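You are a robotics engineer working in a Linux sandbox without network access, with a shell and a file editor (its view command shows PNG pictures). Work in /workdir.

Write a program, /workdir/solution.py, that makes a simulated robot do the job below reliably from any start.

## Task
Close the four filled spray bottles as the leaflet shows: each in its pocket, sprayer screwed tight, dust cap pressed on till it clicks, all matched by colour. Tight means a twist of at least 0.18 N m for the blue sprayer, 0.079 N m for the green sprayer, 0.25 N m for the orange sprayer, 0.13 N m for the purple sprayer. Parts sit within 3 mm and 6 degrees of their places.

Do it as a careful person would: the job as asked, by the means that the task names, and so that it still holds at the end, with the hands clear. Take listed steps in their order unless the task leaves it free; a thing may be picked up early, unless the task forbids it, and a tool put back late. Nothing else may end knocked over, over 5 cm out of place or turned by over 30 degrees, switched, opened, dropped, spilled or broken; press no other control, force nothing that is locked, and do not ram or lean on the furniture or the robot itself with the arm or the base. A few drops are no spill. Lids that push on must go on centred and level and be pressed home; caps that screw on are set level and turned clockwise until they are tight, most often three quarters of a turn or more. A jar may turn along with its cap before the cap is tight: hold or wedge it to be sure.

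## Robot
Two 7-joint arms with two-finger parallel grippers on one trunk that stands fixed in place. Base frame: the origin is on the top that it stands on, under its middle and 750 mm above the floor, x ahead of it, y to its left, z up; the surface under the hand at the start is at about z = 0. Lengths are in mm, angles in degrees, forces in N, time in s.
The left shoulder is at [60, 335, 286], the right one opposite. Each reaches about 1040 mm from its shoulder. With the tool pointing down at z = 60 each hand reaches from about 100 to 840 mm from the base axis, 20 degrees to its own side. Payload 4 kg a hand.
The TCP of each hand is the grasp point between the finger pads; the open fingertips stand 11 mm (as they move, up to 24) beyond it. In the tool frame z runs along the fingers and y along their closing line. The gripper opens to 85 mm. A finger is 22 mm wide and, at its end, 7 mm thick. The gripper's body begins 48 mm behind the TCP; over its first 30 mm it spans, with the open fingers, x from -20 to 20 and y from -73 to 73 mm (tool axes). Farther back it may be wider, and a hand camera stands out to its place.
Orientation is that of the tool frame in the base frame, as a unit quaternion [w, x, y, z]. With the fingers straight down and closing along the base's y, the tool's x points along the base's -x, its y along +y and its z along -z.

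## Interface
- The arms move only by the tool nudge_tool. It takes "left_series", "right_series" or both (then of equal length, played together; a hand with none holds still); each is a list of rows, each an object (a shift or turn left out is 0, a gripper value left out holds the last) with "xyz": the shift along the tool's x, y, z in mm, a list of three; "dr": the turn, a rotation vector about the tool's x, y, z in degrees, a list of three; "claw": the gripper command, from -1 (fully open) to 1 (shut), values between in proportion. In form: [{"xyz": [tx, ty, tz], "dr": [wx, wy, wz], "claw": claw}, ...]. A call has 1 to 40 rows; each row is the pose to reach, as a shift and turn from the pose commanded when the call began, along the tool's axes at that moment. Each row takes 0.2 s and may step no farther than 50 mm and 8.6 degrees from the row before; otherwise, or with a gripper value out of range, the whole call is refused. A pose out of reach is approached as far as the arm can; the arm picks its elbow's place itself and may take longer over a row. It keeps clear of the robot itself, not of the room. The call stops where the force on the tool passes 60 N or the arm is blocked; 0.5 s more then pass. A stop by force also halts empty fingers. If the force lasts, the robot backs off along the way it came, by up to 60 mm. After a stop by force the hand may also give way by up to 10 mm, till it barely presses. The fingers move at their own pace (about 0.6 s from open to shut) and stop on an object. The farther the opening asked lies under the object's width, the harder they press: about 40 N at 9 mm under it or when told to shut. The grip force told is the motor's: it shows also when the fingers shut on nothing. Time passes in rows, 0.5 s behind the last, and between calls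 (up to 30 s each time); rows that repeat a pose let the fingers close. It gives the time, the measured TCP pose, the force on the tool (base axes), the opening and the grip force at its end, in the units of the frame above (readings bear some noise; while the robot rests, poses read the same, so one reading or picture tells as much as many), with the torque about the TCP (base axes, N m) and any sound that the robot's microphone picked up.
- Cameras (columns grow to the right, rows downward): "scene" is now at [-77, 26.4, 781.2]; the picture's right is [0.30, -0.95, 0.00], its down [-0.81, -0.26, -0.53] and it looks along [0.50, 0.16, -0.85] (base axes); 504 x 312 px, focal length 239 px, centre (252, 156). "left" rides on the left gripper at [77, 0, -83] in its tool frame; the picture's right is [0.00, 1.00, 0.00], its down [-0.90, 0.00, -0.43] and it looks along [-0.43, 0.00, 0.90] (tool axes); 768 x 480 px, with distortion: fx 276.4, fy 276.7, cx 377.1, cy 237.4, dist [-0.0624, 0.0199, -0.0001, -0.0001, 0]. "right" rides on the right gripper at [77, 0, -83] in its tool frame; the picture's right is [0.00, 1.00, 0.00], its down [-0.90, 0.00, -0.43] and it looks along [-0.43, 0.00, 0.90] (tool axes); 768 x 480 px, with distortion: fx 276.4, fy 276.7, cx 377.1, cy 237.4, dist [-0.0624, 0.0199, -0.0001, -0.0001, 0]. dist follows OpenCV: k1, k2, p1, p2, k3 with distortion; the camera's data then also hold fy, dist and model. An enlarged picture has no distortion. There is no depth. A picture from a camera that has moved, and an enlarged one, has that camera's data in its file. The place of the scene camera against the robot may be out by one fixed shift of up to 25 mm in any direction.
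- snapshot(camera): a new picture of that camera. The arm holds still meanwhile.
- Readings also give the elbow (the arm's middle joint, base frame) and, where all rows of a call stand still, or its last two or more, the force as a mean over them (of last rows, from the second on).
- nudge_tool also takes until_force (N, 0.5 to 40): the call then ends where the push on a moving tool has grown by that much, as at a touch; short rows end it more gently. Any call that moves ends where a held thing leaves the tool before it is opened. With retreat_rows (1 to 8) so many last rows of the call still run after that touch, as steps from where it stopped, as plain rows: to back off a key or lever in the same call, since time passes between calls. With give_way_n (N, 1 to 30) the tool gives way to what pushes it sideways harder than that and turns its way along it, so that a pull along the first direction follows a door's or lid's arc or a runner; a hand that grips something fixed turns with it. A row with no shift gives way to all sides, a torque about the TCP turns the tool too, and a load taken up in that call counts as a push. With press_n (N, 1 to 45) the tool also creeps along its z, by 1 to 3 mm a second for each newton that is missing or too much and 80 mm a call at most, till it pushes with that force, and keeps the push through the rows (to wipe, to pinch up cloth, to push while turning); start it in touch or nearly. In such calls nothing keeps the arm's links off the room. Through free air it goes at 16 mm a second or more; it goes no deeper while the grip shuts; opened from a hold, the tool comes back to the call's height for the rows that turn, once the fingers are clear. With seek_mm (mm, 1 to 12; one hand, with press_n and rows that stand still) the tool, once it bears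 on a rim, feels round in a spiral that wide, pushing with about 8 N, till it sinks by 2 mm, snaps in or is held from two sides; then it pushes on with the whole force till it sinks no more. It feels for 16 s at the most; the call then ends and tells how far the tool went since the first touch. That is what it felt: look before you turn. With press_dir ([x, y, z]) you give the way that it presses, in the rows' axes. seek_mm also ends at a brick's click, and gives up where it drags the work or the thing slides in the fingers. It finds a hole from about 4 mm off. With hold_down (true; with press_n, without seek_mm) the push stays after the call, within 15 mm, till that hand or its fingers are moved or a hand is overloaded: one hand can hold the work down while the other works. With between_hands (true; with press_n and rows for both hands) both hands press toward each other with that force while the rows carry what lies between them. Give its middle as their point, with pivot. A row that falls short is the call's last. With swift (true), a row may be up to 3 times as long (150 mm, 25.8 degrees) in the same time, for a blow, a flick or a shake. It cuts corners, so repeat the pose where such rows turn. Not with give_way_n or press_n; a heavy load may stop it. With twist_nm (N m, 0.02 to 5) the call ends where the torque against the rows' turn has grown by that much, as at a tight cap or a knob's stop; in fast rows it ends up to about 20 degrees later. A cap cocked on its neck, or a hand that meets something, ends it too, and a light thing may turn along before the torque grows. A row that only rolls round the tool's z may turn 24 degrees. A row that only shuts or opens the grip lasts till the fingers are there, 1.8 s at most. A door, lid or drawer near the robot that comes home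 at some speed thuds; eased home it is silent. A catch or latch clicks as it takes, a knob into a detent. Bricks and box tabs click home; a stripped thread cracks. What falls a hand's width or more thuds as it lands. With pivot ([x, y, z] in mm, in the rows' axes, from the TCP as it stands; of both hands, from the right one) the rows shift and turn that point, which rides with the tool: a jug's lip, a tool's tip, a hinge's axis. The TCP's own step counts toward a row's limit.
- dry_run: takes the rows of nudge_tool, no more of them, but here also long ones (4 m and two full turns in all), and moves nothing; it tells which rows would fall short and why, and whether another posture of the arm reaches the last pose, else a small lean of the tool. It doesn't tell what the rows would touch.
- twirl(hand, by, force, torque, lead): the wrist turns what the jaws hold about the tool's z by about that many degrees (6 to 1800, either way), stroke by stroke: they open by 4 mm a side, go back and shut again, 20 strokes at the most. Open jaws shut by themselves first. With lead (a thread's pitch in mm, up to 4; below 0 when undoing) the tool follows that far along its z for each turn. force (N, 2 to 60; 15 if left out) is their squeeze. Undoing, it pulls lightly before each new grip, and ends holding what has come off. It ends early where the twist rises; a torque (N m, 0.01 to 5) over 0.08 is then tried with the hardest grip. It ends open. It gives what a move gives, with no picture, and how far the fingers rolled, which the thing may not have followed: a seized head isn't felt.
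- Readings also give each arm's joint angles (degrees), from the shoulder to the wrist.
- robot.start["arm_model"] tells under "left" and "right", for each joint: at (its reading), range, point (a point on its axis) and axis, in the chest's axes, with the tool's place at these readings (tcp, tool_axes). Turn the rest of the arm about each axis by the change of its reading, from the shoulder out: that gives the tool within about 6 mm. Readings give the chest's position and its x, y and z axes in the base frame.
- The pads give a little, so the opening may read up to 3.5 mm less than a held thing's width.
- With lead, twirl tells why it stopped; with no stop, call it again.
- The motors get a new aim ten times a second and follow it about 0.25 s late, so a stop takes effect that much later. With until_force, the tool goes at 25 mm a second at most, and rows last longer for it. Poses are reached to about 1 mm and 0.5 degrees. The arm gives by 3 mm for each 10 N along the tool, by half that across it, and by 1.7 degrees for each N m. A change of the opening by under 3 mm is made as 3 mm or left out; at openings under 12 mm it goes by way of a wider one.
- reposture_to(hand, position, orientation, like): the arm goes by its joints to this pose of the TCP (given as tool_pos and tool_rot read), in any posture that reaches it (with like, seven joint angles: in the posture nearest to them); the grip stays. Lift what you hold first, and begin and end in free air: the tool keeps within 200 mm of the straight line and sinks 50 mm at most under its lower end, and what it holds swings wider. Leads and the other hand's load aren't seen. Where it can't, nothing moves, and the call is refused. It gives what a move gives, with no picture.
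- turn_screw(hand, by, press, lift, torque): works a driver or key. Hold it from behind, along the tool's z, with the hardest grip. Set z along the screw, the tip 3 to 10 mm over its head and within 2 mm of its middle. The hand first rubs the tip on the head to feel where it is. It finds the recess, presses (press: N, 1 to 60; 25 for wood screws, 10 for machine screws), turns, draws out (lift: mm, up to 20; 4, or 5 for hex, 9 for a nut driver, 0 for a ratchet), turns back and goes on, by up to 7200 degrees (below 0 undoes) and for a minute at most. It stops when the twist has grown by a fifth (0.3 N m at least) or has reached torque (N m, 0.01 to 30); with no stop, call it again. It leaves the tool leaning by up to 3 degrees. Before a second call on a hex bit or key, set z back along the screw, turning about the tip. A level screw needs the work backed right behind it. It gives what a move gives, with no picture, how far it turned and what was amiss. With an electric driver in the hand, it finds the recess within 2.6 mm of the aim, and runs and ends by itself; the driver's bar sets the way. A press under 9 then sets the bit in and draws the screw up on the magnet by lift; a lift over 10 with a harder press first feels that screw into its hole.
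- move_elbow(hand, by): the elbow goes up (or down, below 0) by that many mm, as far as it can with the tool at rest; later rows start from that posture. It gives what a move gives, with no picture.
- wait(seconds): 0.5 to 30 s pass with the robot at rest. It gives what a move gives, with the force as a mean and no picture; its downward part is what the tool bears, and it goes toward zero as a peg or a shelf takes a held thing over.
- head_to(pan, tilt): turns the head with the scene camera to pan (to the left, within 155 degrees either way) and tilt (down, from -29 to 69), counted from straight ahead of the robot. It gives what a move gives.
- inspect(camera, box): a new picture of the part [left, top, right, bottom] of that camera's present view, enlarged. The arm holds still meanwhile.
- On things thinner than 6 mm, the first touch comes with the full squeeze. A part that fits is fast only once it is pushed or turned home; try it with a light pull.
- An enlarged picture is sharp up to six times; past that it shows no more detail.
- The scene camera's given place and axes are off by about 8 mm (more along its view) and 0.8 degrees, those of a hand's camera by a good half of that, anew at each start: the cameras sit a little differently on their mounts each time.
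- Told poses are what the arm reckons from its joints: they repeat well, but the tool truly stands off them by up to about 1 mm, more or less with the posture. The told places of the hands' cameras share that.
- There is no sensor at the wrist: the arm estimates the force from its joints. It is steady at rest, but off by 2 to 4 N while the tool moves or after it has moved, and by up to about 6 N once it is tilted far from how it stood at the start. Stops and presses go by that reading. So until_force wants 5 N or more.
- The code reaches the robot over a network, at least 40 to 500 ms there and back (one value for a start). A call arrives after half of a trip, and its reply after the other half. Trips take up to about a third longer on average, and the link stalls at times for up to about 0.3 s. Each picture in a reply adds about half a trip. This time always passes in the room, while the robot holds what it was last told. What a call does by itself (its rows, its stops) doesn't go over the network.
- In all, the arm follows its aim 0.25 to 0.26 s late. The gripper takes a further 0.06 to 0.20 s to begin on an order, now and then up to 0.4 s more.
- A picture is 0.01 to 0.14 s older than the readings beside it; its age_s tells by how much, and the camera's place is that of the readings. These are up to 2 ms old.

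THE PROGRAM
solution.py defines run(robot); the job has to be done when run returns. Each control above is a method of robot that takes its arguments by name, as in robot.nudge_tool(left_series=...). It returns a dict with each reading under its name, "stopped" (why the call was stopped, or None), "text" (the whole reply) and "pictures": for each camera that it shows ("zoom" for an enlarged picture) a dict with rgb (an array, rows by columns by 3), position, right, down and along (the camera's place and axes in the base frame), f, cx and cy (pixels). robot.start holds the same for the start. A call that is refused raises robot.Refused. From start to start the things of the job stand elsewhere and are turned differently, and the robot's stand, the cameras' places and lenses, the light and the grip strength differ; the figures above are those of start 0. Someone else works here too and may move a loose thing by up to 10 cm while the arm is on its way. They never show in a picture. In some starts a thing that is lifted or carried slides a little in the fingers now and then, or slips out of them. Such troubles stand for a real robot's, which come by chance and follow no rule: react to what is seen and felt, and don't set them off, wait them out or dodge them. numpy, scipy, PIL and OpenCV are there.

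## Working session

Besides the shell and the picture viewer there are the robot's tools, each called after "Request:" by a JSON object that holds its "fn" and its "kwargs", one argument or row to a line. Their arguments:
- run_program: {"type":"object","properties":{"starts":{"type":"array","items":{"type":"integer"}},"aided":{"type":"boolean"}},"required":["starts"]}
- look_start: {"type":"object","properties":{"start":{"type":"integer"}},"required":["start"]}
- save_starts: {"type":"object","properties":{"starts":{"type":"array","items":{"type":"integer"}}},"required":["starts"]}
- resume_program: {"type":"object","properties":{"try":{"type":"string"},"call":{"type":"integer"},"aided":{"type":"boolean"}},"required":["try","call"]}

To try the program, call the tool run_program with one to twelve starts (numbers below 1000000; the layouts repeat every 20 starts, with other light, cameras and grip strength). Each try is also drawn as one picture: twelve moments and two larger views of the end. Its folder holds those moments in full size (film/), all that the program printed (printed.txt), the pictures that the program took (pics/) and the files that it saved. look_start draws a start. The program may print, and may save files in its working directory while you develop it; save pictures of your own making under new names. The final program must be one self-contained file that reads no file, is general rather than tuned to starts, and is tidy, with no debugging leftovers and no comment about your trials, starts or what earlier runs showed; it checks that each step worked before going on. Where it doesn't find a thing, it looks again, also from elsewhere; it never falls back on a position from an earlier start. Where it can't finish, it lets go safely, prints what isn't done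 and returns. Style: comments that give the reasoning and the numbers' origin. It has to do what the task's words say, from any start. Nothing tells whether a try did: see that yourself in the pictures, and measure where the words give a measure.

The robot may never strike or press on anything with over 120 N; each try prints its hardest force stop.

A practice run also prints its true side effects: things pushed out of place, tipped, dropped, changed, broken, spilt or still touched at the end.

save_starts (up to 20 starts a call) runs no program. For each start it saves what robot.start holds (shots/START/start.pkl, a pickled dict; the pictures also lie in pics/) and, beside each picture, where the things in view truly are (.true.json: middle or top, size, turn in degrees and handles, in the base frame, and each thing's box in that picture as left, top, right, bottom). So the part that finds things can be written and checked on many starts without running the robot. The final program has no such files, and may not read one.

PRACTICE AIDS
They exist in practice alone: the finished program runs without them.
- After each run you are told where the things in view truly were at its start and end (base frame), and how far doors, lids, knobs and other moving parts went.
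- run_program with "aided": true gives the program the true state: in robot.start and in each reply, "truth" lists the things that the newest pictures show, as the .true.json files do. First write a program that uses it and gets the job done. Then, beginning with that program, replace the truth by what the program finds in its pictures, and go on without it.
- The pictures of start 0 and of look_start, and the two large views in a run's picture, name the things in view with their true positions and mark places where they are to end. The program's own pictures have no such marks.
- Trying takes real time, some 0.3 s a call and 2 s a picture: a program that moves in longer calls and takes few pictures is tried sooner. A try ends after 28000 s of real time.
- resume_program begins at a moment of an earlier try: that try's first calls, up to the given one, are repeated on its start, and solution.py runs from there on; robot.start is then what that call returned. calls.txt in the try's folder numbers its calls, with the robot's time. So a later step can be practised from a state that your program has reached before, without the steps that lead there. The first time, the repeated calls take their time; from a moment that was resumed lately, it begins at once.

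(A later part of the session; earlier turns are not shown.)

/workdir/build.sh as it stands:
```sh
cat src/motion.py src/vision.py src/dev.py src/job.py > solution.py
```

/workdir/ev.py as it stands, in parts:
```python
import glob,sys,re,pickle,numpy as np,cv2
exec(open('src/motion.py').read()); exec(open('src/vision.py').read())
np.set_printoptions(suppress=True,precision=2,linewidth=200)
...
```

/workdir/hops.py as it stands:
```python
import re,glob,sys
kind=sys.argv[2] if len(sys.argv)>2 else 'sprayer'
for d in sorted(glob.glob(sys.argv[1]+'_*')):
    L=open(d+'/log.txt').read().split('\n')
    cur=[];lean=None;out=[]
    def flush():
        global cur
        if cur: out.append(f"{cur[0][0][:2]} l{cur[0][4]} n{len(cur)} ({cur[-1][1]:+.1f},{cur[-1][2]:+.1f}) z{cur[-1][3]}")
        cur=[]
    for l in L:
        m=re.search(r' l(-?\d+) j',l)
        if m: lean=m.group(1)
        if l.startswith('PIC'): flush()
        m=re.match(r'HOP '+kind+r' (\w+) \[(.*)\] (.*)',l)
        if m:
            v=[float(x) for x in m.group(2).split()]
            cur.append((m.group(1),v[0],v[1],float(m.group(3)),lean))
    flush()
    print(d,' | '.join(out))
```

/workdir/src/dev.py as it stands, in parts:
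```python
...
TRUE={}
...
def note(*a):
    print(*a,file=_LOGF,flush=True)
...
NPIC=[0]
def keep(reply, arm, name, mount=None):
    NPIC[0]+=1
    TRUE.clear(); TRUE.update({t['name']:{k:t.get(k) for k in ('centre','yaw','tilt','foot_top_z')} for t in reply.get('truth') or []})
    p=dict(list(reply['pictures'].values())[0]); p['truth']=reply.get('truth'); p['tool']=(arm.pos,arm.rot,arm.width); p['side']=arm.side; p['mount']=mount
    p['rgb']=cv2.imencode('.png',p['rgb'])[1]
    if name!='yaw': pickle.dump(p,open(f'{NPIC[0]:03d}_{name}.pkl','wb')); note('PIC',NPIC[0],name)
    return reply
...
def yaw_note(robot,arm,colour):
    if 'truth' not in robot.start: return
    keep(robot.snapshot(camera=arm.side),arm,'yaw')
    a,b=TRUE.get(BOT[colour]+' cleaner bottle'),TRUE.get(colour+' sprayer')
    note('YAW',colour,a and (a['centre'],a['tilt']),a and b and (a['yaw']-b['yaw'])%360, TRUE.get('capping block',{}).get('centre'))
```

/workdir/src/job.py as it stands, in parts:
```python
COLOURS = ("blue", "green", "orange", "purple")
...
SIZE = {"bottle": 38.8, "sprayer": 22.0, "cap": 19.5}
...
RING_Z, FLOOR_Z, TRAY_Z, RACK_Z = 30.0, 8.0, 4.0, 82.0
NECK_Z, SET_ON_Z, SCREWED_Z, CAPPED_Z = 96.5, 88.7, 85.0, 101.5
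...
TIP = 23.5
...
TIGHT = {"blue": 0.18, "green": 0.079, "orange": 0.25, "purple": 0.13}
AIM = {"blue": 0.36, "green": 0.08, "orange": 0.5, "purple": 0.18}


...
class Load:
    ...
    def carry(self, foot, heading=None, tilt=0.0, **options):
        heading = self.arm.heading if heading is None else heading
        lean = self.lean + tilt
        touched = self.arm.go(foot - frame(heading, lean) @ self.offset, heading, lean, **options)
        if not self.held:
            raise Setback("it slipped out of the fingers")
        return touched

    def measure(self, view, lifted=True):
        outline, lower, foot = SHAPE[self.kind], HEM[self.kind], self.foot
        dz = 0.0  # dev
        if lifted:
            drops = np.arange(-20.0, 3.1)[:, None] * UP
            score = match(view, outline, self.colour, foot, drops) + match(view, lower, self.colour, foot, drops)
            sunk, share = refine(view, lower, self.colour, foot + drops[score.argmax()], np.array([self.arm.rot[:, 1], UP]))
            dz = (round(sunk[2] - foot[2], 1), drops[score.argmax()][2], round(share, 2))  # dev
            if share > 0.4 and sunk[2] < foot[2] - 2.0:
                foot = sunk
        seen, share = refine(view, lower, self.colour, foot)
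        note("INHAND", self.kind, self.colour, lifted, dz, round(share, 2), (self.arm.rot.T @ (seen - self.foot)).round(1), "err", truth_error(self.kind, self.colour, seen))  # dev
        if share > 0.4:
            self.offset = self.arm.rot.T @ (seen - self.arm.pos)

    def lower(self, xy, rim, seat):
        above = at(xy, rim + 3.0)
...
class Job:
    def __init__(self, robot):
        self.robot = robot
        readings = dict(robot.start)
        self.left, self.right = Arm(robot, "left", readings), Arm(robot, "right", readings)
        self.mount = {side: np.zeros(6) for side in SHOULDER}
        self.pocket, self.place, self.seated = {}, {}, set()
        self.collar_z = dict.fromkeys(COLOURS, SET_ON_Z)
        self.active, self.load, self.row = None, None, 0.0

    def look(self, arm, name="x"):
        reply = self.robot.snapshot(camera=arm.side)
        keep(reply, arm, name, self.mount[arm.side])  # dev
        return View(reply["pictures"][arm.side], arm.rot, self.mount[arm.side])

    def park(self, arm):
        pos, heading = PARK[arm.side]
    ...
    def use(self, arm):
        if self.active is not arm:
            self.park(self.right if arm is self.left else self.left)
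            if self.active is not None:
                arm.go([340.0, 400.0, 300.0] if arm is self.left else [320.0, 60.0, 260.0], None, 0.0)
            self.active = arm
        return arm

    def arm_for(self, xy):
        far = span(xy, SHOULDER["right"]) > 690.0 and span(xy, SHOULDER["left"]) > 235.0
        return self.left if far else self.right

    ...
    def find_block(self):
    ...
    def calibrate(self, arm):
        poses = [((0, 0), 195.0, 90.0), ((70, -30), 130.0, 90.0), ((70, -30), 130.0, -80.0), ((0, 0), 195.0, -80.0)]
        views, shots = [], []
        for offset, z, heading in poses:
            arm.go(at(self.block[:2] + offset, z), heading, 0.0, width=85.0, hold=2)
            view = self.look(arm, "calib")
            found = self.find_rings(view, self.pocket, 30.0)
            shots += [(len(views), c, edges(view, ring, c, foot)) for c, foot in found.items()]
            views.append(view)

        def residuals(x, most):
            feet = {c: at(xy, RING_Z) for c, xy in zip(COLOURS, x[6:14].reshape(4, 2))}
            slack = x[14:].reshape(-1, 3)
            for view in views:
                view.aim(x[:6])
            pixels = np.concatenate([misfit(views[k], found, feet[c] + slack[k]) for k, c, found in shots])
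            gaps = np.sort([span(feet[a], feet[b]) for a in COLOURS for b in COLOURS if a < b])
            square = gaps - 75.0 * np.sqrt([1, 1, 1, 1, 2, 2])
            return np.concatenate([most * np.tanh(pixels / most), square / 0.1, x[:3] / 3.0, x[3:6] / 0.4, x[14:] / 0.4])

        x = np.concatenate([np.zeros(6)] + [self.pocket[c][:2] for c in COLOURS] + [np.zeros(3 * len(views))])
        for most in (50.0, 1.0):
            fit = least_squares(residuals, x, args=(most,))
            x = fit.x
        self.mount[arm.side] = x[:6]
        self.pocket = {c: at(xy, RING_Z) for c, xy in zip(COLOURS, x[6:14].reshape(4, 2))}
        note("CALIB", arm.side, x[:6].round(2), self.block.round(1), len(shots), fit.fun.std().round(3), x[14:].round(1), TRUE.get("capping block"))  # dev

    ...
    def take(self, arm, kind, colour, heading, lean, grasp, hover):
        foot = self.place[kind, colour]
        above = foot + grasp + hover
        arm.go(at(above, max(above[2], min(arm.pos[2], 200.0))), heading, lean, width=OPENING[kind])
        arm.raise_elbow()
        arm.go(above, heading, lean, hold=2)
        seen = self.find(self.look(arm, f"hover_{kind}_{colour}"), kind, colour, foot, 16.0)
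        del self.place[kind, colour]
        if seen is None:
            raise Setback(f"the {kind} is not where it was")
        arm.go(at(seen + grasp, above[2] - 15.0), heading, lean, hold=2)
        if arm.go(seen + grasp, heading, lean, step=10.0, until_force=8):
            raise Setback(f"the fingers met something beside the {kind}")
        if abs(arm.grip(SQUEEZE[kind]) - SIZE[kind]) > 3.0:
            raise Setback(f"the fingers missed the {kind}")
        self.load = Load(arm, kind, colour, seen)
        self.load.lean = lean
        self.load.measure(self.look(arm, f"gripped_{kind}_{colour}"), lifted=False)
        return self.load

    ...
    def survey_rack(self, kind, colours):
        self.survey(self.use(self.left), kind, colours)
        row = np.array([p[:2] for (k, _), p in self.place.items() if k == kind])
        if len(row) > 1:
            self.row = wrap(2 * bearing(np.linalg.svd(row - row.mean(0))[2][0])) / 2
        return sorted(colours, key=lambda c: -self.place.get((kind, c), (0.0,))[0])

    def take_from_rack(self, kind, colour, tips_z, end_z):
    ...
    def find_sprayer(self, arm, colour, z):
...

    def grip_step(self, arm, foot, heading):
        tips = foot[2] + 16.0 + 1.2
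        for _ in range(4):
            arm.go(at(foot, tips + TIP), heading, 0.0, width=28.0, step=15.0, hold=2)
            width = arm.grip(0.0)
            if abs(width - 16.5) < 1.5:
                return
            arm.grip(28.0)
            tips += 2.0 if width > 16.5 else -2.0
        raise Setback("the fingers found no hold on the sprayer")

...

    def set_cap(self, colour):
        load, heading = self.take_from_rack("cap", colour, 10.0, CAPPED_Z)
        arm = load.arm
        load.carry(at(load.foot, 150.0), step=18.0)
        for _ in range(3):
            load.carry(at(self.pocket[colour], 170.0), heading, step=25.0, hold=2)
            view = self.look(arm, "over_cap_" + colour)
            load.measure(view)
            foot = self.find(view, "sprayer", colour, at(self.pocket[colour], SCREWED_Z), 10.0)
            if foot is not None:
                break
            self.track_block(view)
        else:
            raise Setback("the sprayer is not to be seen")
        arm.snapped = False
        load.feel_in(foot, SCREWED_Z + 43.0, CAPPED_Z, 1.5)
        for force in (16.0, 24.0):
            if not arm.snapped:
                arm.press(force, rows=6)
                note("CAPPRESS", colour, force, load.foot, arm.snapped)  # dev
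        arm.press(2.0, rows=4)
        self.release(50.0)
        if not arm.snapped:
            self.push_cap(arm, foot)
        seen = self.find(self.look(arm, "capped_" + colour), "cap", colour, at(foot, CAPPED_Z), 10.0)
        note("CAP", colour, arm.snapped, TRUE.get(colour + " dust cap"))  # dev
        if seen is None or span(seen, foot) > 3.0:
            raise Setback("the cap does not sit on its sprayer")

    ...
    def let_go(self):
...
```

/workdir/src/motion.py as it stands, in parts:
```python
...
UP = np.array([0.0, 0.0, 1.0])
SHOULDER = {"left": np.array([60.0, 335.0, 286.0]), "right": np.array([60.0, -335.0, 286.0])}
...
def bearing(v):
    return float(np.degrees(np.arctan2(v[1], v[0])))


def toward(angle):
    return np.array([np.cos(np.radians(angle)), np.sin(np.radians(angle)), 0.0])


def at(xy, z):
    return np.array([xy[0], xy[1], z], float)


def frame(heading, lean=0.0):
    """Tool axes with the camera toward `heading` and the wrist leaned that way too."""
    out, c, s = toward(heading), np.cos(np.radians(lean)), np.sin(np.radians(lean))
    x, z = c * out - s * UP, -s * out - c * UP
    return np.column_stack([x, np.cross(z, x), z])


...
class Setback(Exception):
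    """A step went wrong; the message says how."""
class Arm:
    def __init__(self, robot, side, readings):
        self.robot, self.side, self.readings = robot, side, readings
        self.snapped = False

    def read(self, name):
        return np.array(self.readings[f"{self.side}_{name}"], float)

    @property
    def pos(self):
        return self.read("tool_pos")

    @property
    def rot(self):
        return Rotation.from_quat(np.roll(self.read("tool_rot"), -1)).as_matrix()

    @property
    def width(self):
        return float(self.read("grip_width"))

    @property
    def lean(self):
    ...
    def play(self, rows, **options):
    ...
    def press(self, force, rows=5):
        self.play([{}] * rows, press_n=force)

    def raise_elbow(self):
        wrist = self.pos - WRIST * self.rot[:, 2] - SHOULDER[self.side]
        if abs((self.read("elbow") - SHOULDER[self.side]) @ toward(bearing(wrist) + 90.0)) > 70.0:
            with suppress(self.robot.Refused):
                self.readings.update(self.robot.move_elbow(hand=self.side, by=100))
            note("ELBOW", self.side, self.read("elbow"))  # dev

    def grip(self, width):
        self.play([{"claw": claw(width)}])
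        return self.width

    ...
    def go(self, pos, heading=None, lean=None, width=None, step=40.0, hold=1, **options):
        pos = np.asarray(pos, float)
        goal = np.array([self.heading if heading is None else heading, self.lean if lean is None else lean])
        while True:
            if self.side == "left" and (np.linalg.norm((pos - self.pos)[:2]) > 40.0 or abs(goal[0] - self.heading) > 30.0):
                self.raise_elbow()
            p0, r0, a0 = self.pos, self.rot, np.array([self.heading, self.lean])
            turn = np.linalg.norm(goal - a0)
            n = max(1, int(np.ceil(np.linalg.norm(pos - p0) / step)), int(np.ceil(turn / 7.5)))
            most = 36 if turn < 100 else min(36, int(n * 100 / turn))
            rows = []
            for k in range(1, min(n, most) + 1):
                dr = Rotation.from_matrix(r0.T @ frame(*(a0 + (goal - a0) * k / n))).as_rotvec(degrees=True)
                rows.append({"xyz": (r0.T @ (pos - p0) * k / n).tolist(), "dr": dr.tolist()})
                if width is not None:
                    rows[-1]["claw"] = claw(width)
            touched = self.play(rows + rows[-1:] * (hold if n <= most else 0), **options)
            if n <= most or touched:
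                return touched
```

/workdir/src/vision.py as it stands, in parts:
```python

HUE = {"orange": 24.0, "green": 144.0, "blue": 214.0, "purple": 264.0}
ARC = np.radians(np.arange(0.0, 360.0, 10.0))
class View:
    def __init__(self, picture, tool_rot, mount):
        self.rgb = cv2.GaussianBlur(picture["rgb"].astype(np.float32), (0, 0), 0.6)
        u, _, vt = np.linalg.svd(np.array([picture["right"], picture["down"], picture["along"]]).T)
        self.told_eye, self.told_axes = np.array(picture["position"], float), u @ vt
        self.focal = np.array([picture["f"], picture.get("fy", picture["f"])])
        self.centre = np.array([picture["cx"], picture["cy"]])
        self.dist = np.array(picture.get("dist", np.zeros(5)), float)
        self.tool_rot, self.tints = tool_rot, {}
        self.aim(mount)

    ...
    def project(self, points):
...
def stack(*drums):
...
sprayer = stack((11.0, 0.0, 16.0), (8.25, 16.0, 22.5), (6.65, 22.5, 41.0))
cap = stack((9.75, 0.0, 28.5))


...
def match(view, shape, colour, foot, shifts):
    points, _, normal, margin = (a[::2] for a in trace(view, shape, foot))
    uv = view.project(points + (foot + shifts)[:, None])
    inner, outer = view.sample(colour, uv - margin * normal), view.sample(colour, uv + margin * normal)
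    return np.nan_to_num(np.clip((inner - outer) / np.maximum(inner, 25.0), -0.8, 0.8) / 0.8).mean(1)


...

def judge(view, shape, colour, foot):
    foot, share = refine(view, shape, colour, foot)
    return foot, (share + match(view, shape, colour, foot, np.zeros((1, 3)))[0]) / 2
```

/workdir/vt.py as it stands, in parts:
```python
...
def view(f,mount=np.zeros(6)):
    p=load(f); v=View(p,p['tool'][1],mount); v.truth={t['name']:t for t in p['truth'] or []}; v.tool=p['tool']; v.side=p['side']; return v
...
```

View /workdir/pics/m.png

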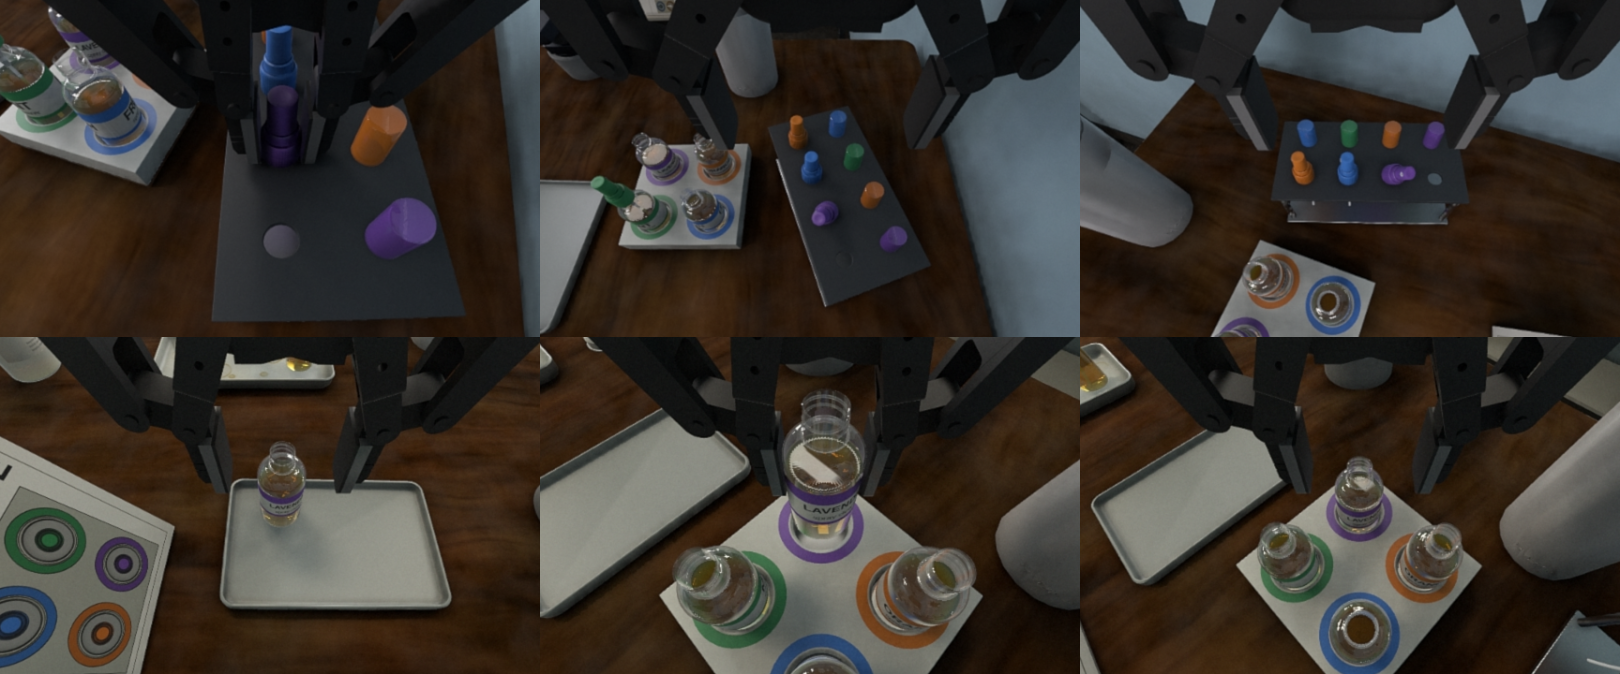

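```bash
cd /workdir/runs; python3 - <<'E'
import re,glob,numpy as np,collections
D=collections.defaultdict(list); G=collections.defaultdict(list)
for d in sorted(glob.glob('022_*')):
    for l in open(d+'/log.txt'):
        l=l.replace('np.float64','')
        m=re.match(r'INHAND (\w+) (\w+) True \(\((\S+)\), \((\S+)\), \((\S+)\)\) (\S+) \[(.*)\] err \[(.*)\]',l)
        if m:
            D[m.group(1)].append((float(m.group(3)),float(m.group(6))))
            if abs(float(m.group(3)))>1.5: print(d,l.strip()[:120])
        m=re.match(r'INHAND (\w+) (\w+) False 0.0 (\S+)',l)
        if m: G[m.group(1)].append(float(m.group(3)))
for k,v in D.items(): print(k,len(v),np.percentile(np.array(v)[:,0],[2,10,50,90,98]),'share',np.percentile(np.array(v)[:,1],[0,5,50]),'gripped',np.sort(G[k])[:5])
E
python3 ../hops.py 022 cap | sed 's/ l-\?[0-9]*//g; s/ ([^)]*)//g'; grep -h CAPPRESS 022_*/log.txt | awk '{print $3,$NF}' | sort | uniq -c; grep -h "^FIND sprayer" 022_*/log.txt | awk 'NF==3' | wc -l;  grep -B4 -m1 "left the tool" 019_start3/log.txt | cut -c1-150 | sed 's/ j \[[^]]*\]//'
```

```text
022_start14 INHAND bottle purple True ((-2.2), (-3.0), (0.68)) 0.75 [-0.  -0.   2.2] err [-0.8 -0.2 -1.9]
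022_start14 INHAND cap purple True ((-24.9), (-20.0), (0.71)) 0.79 [ 2.9  0.8 24.8] err [-10.2   9.9 -45.1]
022_start15 INHAND cap purple True ((-24.9), (-20.0), (0.79)) 0.79 [ 0.  -0.2 24.9] err [-10.8   8.9 -44.9]
022_start16 INHAND cap purple True ((1.6), (1.0), (0.83)) 0.96 [-1.1  0.6  0. ] err [-1.2  1.  -0.4]
022_start16 INHAND cap green True ((2.5), (1.0), (1.0)) 1.0 [-1.8  0.1  0.2] err [-0.5  1.7 -0.1]
022_start17 INHAND bottle blue True ((2.2), (1.0), (0.98)) 1.0 [-1.3  0.1 -0. ] err [-0.6  0.1  0.6]
022_start17 INHAND bottle purple True ((-1.6), (-2.0), (0.91)) 0.8 [ 0.5  0.1 -0. ] err [ 0.  -0.2 -0.3]
022_start17 INHAND sprayer green True ((1.6), (0.0), (0.92)) 0.92 [-0.9 -0.2 -0. ] err [-0.8 -0.3 -0.6]
022_start19 INHAND sprayer green True ((1.6), (1.0), (0.75)) 0.79 [-1.  -0.8 -0. ] err [-0.5  1.   0.1]
022_start19 INHAND cap purple True ((-24.5), (-20.0), (0.83)) 0.83 [ 0.1 -0.6 24.5] err [ -7.    9.9 -43.9]
022_start19 INHAND cap purple True ((-24.7), (-20.0), (0.83)) 0.83 [-0.1 -0.7 24.7] err [ -6.    9.2 -44.5]
022_start19 INHAND cap purple True ((-23.7), (-20.0), (0.83)) 0.83 [ 0.1 -0.4 23.7] err [ -6.1  10.6 -43.3]
022_start27 INHAND bottle green True ((-2.1), (-2.0), (0.75)) 0.77 [-0.   0.6  2.1] err [-0.8 -1.7 -2.6]
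022_start27 INHAND sprayer green True ((1.9), (1.0), (0.92)) 0.96 [-1.1  0.7 -0. ] err [-1.2  0.4 -0. ]
022_start3 INHAND bottle blue True ((-1.9), (-5.0), (0.98)) 0.95 [ 1.1  0.3 -0. ] err [-0.5 -0.6  0. ]
022_start3 INHAND bottle blue True ((2.2), (1.0), (0.95)) 0.98 [-1.3 -0.  -0. ] err [-1.9  0.  -0.3]
022_start33 INHAND cap purple True ((-24.3), (-20.0), (0.71)) 0.75 [ 0.   0.6 24.3] err [-12.4   5.7 -44. ]
022_start38 INHAND bottle green True ((-1.8), (-2.0), (0.77)) 0.59 [ 0.5 -0.7 -0. ] err [-0.5  0.  -0.8]
022_start38 INHAND bottle purple True ((-1.6), (-4.0), (0.89)) 0.91 [0.8 0.  0. ] err [ 0.4 -0.4 -0.2]
022_start38 INHAND cap blue True ((2.1), (1.0), (0.71)) 0.71 [-2.  -0.4  0.6] err [-2.3  1.   0.3]
022_start5 INHAND bottle blue True ((-2.0), (-3.0), (0.82)) 0.89 [-0.  -0.7  2. ] err [ 0.1 -0.1 -2.1]
022_start5 INHAND sprayer orange True ((1.7), (1.0), (0.88)) 0.88 [-1.   0.6  0. ] err [-0.5  0.8 -0.6]
022_start8 INHAND bottle blue True ((1.6), (1.0), (1.0)) 1.0 [-0.9 -0.7 -0. ] err [-0.2 -0.6 -0.4]
022_start8 INHAND cap purple True ((-26.1), (-20.0), (0.71)) 0.75 [ 0.4 -0.6 26.1] err [ -9.7   4.8 -44.8]
bottle 94 [-2.014 -1.5   -0.3    0.84   1.684] share [0.52 0.59 0.93] gripped [0.55 0.57 0.57 0.66 0.66]
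sprayer 90 [-0.8   -0.51   0.1    1.     1.622] share [0.79 0.88 1.  ] gripped [0.67 0.75 0.75 0.75 0.79]
cap 73 [-24.9   -1.28   0.2    1.38   1.88] share [0.62 0.65 0.83] gripped [0. 0. 0. 0. 0.]
022_start0 pu n3 z102.6 | or n1 z106.7 | gr n1 z106.8 | bl n1 z107.0
022_start14 pu n1 z106.7 | or n1 z107.7 | gr n3 z102.5 | bl n1 z106.6
022_start15 pu n1 z103.1 | gr n1 z103.0 | bl n1 z102.8
022_start16 pu n1 z107.6 | or n1 z106.9 | gr n3 z102.3 | bl n1 z107.2
022_start17 pu n1 z107.1 | or n1 z102.8 | gr n1 z107.2 | bl n3 z102.8
022_start19 pu n1 z106.8 | or n1 z107.3 | gr n1 z102.2 | bl n1 z107.1
022_start27 gr n1 z107.5 | bl n1 z107.3
022_start3 pu n1 z102.6 | or n1 z102.9 | gr n1 z107.1 | bl n1 z102.9
022_start33 pu n1 z107.2 | gr n5 z107.1 | bl n1 z107.2
022_start38 pu n1 z102.7 | or n1 z102.8 | gr n1 z106.8 | bl n3 z107.1
022_start5 or n1 z103.0 | bl n1 z107.0
022_start8 pu n1 z107.0 | gr n1 z103.2 | bl n1 z107.3
      1 16.0 False
     40 16.0 True
      1 24.0 True
58
FIND bottle blue [216.1 123.    4. ] 0.97 err [-0.9 -1.   0.2]
  [88] r n4  [216.4, 122.9, 132.6] h90 l-0 F [-0.1, 0.3, -0.9] Tz 0.04 w 60.0 
  [91] r n8 {'until_force': 8} [215.9, 123.5, 65.6] h90 l0 F [0.2, 0.5, -0.4] Tz 0.15 w 60.0 
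  [93] r n1  [216.0, 123.5, 65.9] h90 l0 F [-0.6, 1.7, 0.1] Tz -0.1 w 37.5 
  [95] r n7  [215.0, 123.8, 174.2] h90 l0 F [0.1, -0.3, 0.1] Tz 0.09 w 27.2 ['stopped in row 7 (right hand): the held t
```

```bash
cd /workdir; mkdir -p old/src_022 && cp src/*.py old/src_022/; cat > sub.py <<'E'
def sub(path, old, new):
    s=open(path).read()
    assert s.count(old)==1, (path, s.count(old), old)
    open(path,'w').write(s.replace(old,new))
def between(path, start, end, new):
    s=open(path).read(); a=s.index(start); b=s.index(end,a)
    open(path,'w').write(s[:a]+new+s[b:])
E
python3 - <<'E'
from sub import *
M,V,J='src/motion.py','src/vision.py','src/job.py'
between(M,'        while True:\n            if self.side == "left"','            rows = []','''        while True:
            far = np.linalg.norm(pos - self.pos) > 40.0 or abs(goal[0] - self.heading) > 30.0
            if far and self.side == "left":
                self.raise_elbow()
            p0, r0, a0 = self.pos, self.rot, np.array([self.heading, self.lean])
            way, turn = np.linalg.norm(pos - p0), np.linalg.norm(goal - a0)
            n = max(1, int(np.ceil(way / step)), int(np.ceil(turn / 7.5)))
            pieces = max(n / 36.0, turn / 100.0, way / 70.0 * (self.side == "left" and self.read("joint angles")[0] < -25.0))
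            most = int(np.ceil(n / np.ceil(pieces)))
''')
sub(M,'for k in range(1, min(n, most) + 1):','for k in range(1, most + 1):')
sub(M,'rows[-1:] * (hold if n <= most else 0)','rows[-1:] * (hold if n == most else 1)')
sub(M,'if n <= most or touched','if n == most or touched')
sub(V,'HUE = {"orange": 24.0, "green": 144.0, "blue": 214.0, "purple": 264.0}','HUE = {"orange": 26.0, "green": 146.0, "blue": 217.0, "purple": 262.0}')
sub(V,'''    def __init__(self, picture, tool_rot, mount):
        self.rgb = cv2.GaussianBlur(picture["rgb"].astype(np.float32), (0, 0), 0.6)''','''    def __init__(self, picture, tool_rot, mount, gain=1.0):
        self.rgb = cv2.GaussianBlur((picture["rgb"] * gain).astype(np.float32), (0, 0), 0.6)''')
sub(V,'cap = stack((9.75, 0.0, 28.5))','cap = stack((9.75, 0.0, 28.5))\ncapped = stack((11.0, 0.0, 16.0), (9.75, 16.0, 45.0))')
sub(J,'''        self.mount = {side: np.zeros(6) for side in SHOULDER}
''','''        self.mount, self.gain = dict.fromkeys(SHOULDER, np.zeros(6)), dict.fromkeys(SHOULDER, 1.0)
''')
sub(J,'''arm.rot, self.mount[arm.side])

    def park''','''arm.rot, self.mount[arm.side], self.gain[arm.side])

    def park''')
sub(J,'keep(reply, arm, name, self.mount[arm.side])','keep(reply, arm, name, self.mount[arm.side], self.gain[arm.side])')
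sub('src/dev.py','def keep(reply, arm, name, mount=None):','def keep(reply, arm, name, mount=None, gain=1.0):')
sub('src/dev.py',"p['mount']=mount","p['mount']=mount; p['gain']=gain")
sub(J,'''        note("CALIB",''','''        patch = self.block + np.mgrid[-8:9:4, -8:9:4, :1].reshape(3, -1).T
        white = [view.rgb[v, u] for view in views for u, v in view.project(patch).round().astype(int)]
        self.gain[arm.side] *= 165.0 / np.median(white, axis=0)
        note("CALIB", self.gain[arm.side],''')
sub(J,'sunk[2] < foot[2] - 2.0','sunk[2] < foot[2] - 2.5')
sub(J,'''        if share > 0.4:
            self.offset = self.arm.rot.T @ (seen - self.arm.pos)
''','''        if share > 0.4:
            self.offset = self.arm.rot.T @ (seen - self.arm.pos)
        return share > 0.25
''')
sub(J,'''        self.load = Load(arm, kind, colour, seen)
        self.load.lean = lean
        self.load.measure(self.look(arm, f"gripped_{kind}_{colour}"), lifted=False)
        return self.load''','''        load = Load(arm, kind, colour, seen, lean)
        if not load.measure(self.look(arm, f"gripped_{kind}_{colour}"), lifted=False):
            raise Setback(f"the {kind} does not sit in the fingers as it should")
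        self.load = load
        return load''')
sub(J,'''colour, foot):
        self.arm, self.kind, self.colour = arm, kind, colour
        self.origin, self.heading, self.lean = foot, arm.heading, arm.lean''','''colour, foot, lean):
        self.arm, self.kind, self.colour = arm, kind, colour
        self.origin, self.heading, self.lean = foot, arm.heading, lean''')
between(J,'    def grip_step(','    def set_cap(','''    def grip_step(self, arm, foot):
        tips = foot[2] + 16.0 + 1.2
        for _ in range(4):
            arm.go(at(foot, tips + TIP), 95.0, 0.0, width=40.0, step=15.0, hold=2)
            width = arm.grip(0.0)
            if abs(width - 16.5) < 1.5:
                return
            arm.grip(40.0)
            tips += 2.0 if width > 16.5 else -2.0
        raise Setback("the fingers found no hold on the sprayer")

    def tighten(self, arm, colour, centre, idle):
        need = TIGHT[colour]
        force = float(np.clip(need / 0.0035, 30.0, 45.0))
        wedge = 0.007 * force < 1.5 * need
        inward = toward(bearing(self.block - centre))

        def turn_to(heading, lean):
            rot = Rotation.from_rotvec(lean * np.cross(UP, inward), degrees=True).as_matrix() @ frame(heading)
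            aim = centre + (arm.pos[2] - FLOOR_Z) * np.tan(np.radians(lean)) * inward
            xyz, dr = arm.rot.T @ at(aim - arm.pos, 0.0), Rotation.from_matrix(arm.rot.T @ rot).as_rotvec(degrees=True)
            n = 2 + int(np.linalg.norm(dr) / 5.0)
            arm.play([{"xyz": (xyz * k / n).tolist(), "dr": (dr * k / n).tolist()} for k in range(1, n + 1)], press_n=force)
            return arm.twist - idle

        arm.press(force)
        heading, twists = 60.0, []
        turn_to(heading, 3.0)
        for lean in (3.0, 4.5, 5.5, *np.arange(6.0, 10.1, 0.5)) if wedge else (3.0,) * 8:
            heading -= 6.0
            twists.append(turn_to(heading, lean))
            note("TWIST", colour, round(lean, 1), round(twists[-1], 2), arm.read("force"), "off", (arm.pos - centre)[:2] @ inward[:2], "z", arm.pos[2])  # dev
            yaw_note(self.robot, arm, colour)  # dev
            twist = np.mean(twists[-3:] if wedge else twists)
            if len(twists) >= 4 and twist > 1.6 * need or np.hypot(*arm.read("force")[:2]) > 25.0:
                break
        turn_to(heading, 0.0)
        note("TIGHT", colour, round(twist, 2), round(idle, 2), arm.pos[2])  # dev
        return twist >= need and arm.pos[2] - TIP < SCREWED_Z + 16.0 + 3.2

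    def screw(self, colour):
        arm = self.use(self.arm_for(self.pocket[colour]))

        def collar_z():
            return max(SET_ON_Z - 1.55 * self.strokes[colour], SCREWED_Z)

        foot = self.find_sprayer(arm, colour, collar_z())
        yaw_note(self.robot, arm, colour)  # dev
        idle, tight = [], False
        for last in [False] * (3 - self.strokes[colour]) + [True, False, True]:
            self.grip_step(arm, at(foot, collar_z()))
            idle.append(arm.twist)
            if last:
                tight = self.tighten(arm, colour, foot, np.mean(idle))
            else:
                turns = [{"dr": [0.0, 0.0, a]} for a in np.linspace(0.0, 180.0, 10)[1:]]
                arm.play([{}] * 3 + turns + turns[-1:], press_n=28.0)
                self.strokes[colour] += 1
            arm.press(2.0)
            arm.grip(40.0)
            idle.append(arm.twist)
            note("STROKE", colour, self.strokes[colour], last, tight, np.round(idle, 2))  # dev
            if tight:
                arm.go(at(foot, 180.0), None, 0.0, step=25.0)
                return
            arm.go(at(foot, 138.0), None, 0.0, hold=0)
            arm.go(at(foot, 138.0), 95.0, 0.0, hold=0)
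            arm.raise_elbow()
        raise Setback("it did not get tight")

''')
sub(J,'self.collar_z = dict.fromkeys(COLOURS, SET_ON_Z)','self.strokes = dict.fromkeys(COLOURS, 0)')
sub(J,'AIM = {"blue": 0.36, "green": 0.08, "orange": 0.5, "purple": 0.18}\n','')
sub(M,'''    @property
    def lean(self):''','''    @property
    def twist(self):
        return float(-self.read("wrist_torque") @ self.rot[:, 2])

    @property
    def lean(self):''')
E
cat > src/x_drop.py <<'E'


def run(robot):
    job = Job(robot)
    rnd = np.random.default_rng(int(abs(robot.start["left_tool_pos"][0]) * 1000 + abs(robot.start["right_tool_pos"][1]) * 10))
    job.find_block()
    arm = job.use(job.left)
    job.calibrate(arm)
    order = {kind: job.survey_rack(kind, COLOURS) for kind in ("cap", "sprayer")}
    for kind in ("sprayer", "cap"):
        for colour in order[kind]:
            try:
                if (kind, colour) not in job.place:
                    continue
                load, heading = job.take_from_rack(kind, colour, 3.5 if kind == "sprayer" else 10.0, 90.0)
                start, phase = load.foot, rnd.choice(5, p=[0.25, 0.3, 0.15, 0.15, 0.15])
                if kind == "sprayer":
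                    path = [start + 35 * UP, start + rnd.uniform(55, 78) * UP - 3.5 * toward(job.row - 90.0), at(start, 218.0),
                            at((start + job.pocket[colour]) / 2, 218.0), at(job.pocket[colour] + rnd.uniform(-30, 30, 3), 218.0)]
                else:
                    path = [start + 35 * UP, at(start, 150.0), at(0.8 * start + 0.2 * job.pocket[colour], 155.0),
                            at((start + job.pocket[colour]) / 2, 160.0), at(job.pocket[colour] + rnd.uniform(-30, 30, 3), 170.0)]
                for p in path[:phase + 1]:
                    load.carry(p, step=18.0, hold=0)
                where = load.foot
                arm.grip(SIZE[kind] + 3.0)
                job.load = None
                arm.go(at(arm.pos + (25, 0, 0), max(arm.pos[2], 235.0)), None, None, width=85.0, hold=2)
                job.look(arm, f"dropped_{kind}_{colour}")
                arm.go(at(arm.pos + (20, -60, 0), 240.0), -50.0, 0.0, hold=2)
                job.look(arm, f"dropped_{kind}_{colour}")
                note("DROP", kind, colour, phase, where.round(), TRUE.get(colour + (" sprayer" if kind == "sprayer" else " dust cap")))
            except Setback as why:
                note("SETBACK", kind, colour, why)
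                job.load = None
                with suppress(Setback):
                    job.let_go()
E
cat src/motion.py src/vision.py src/dev.py src/job.py src/x_drop.py > solution.py; python3 -c "import ast;ast.parse(open('solution.py').read())"
```

```text
(no output)
```

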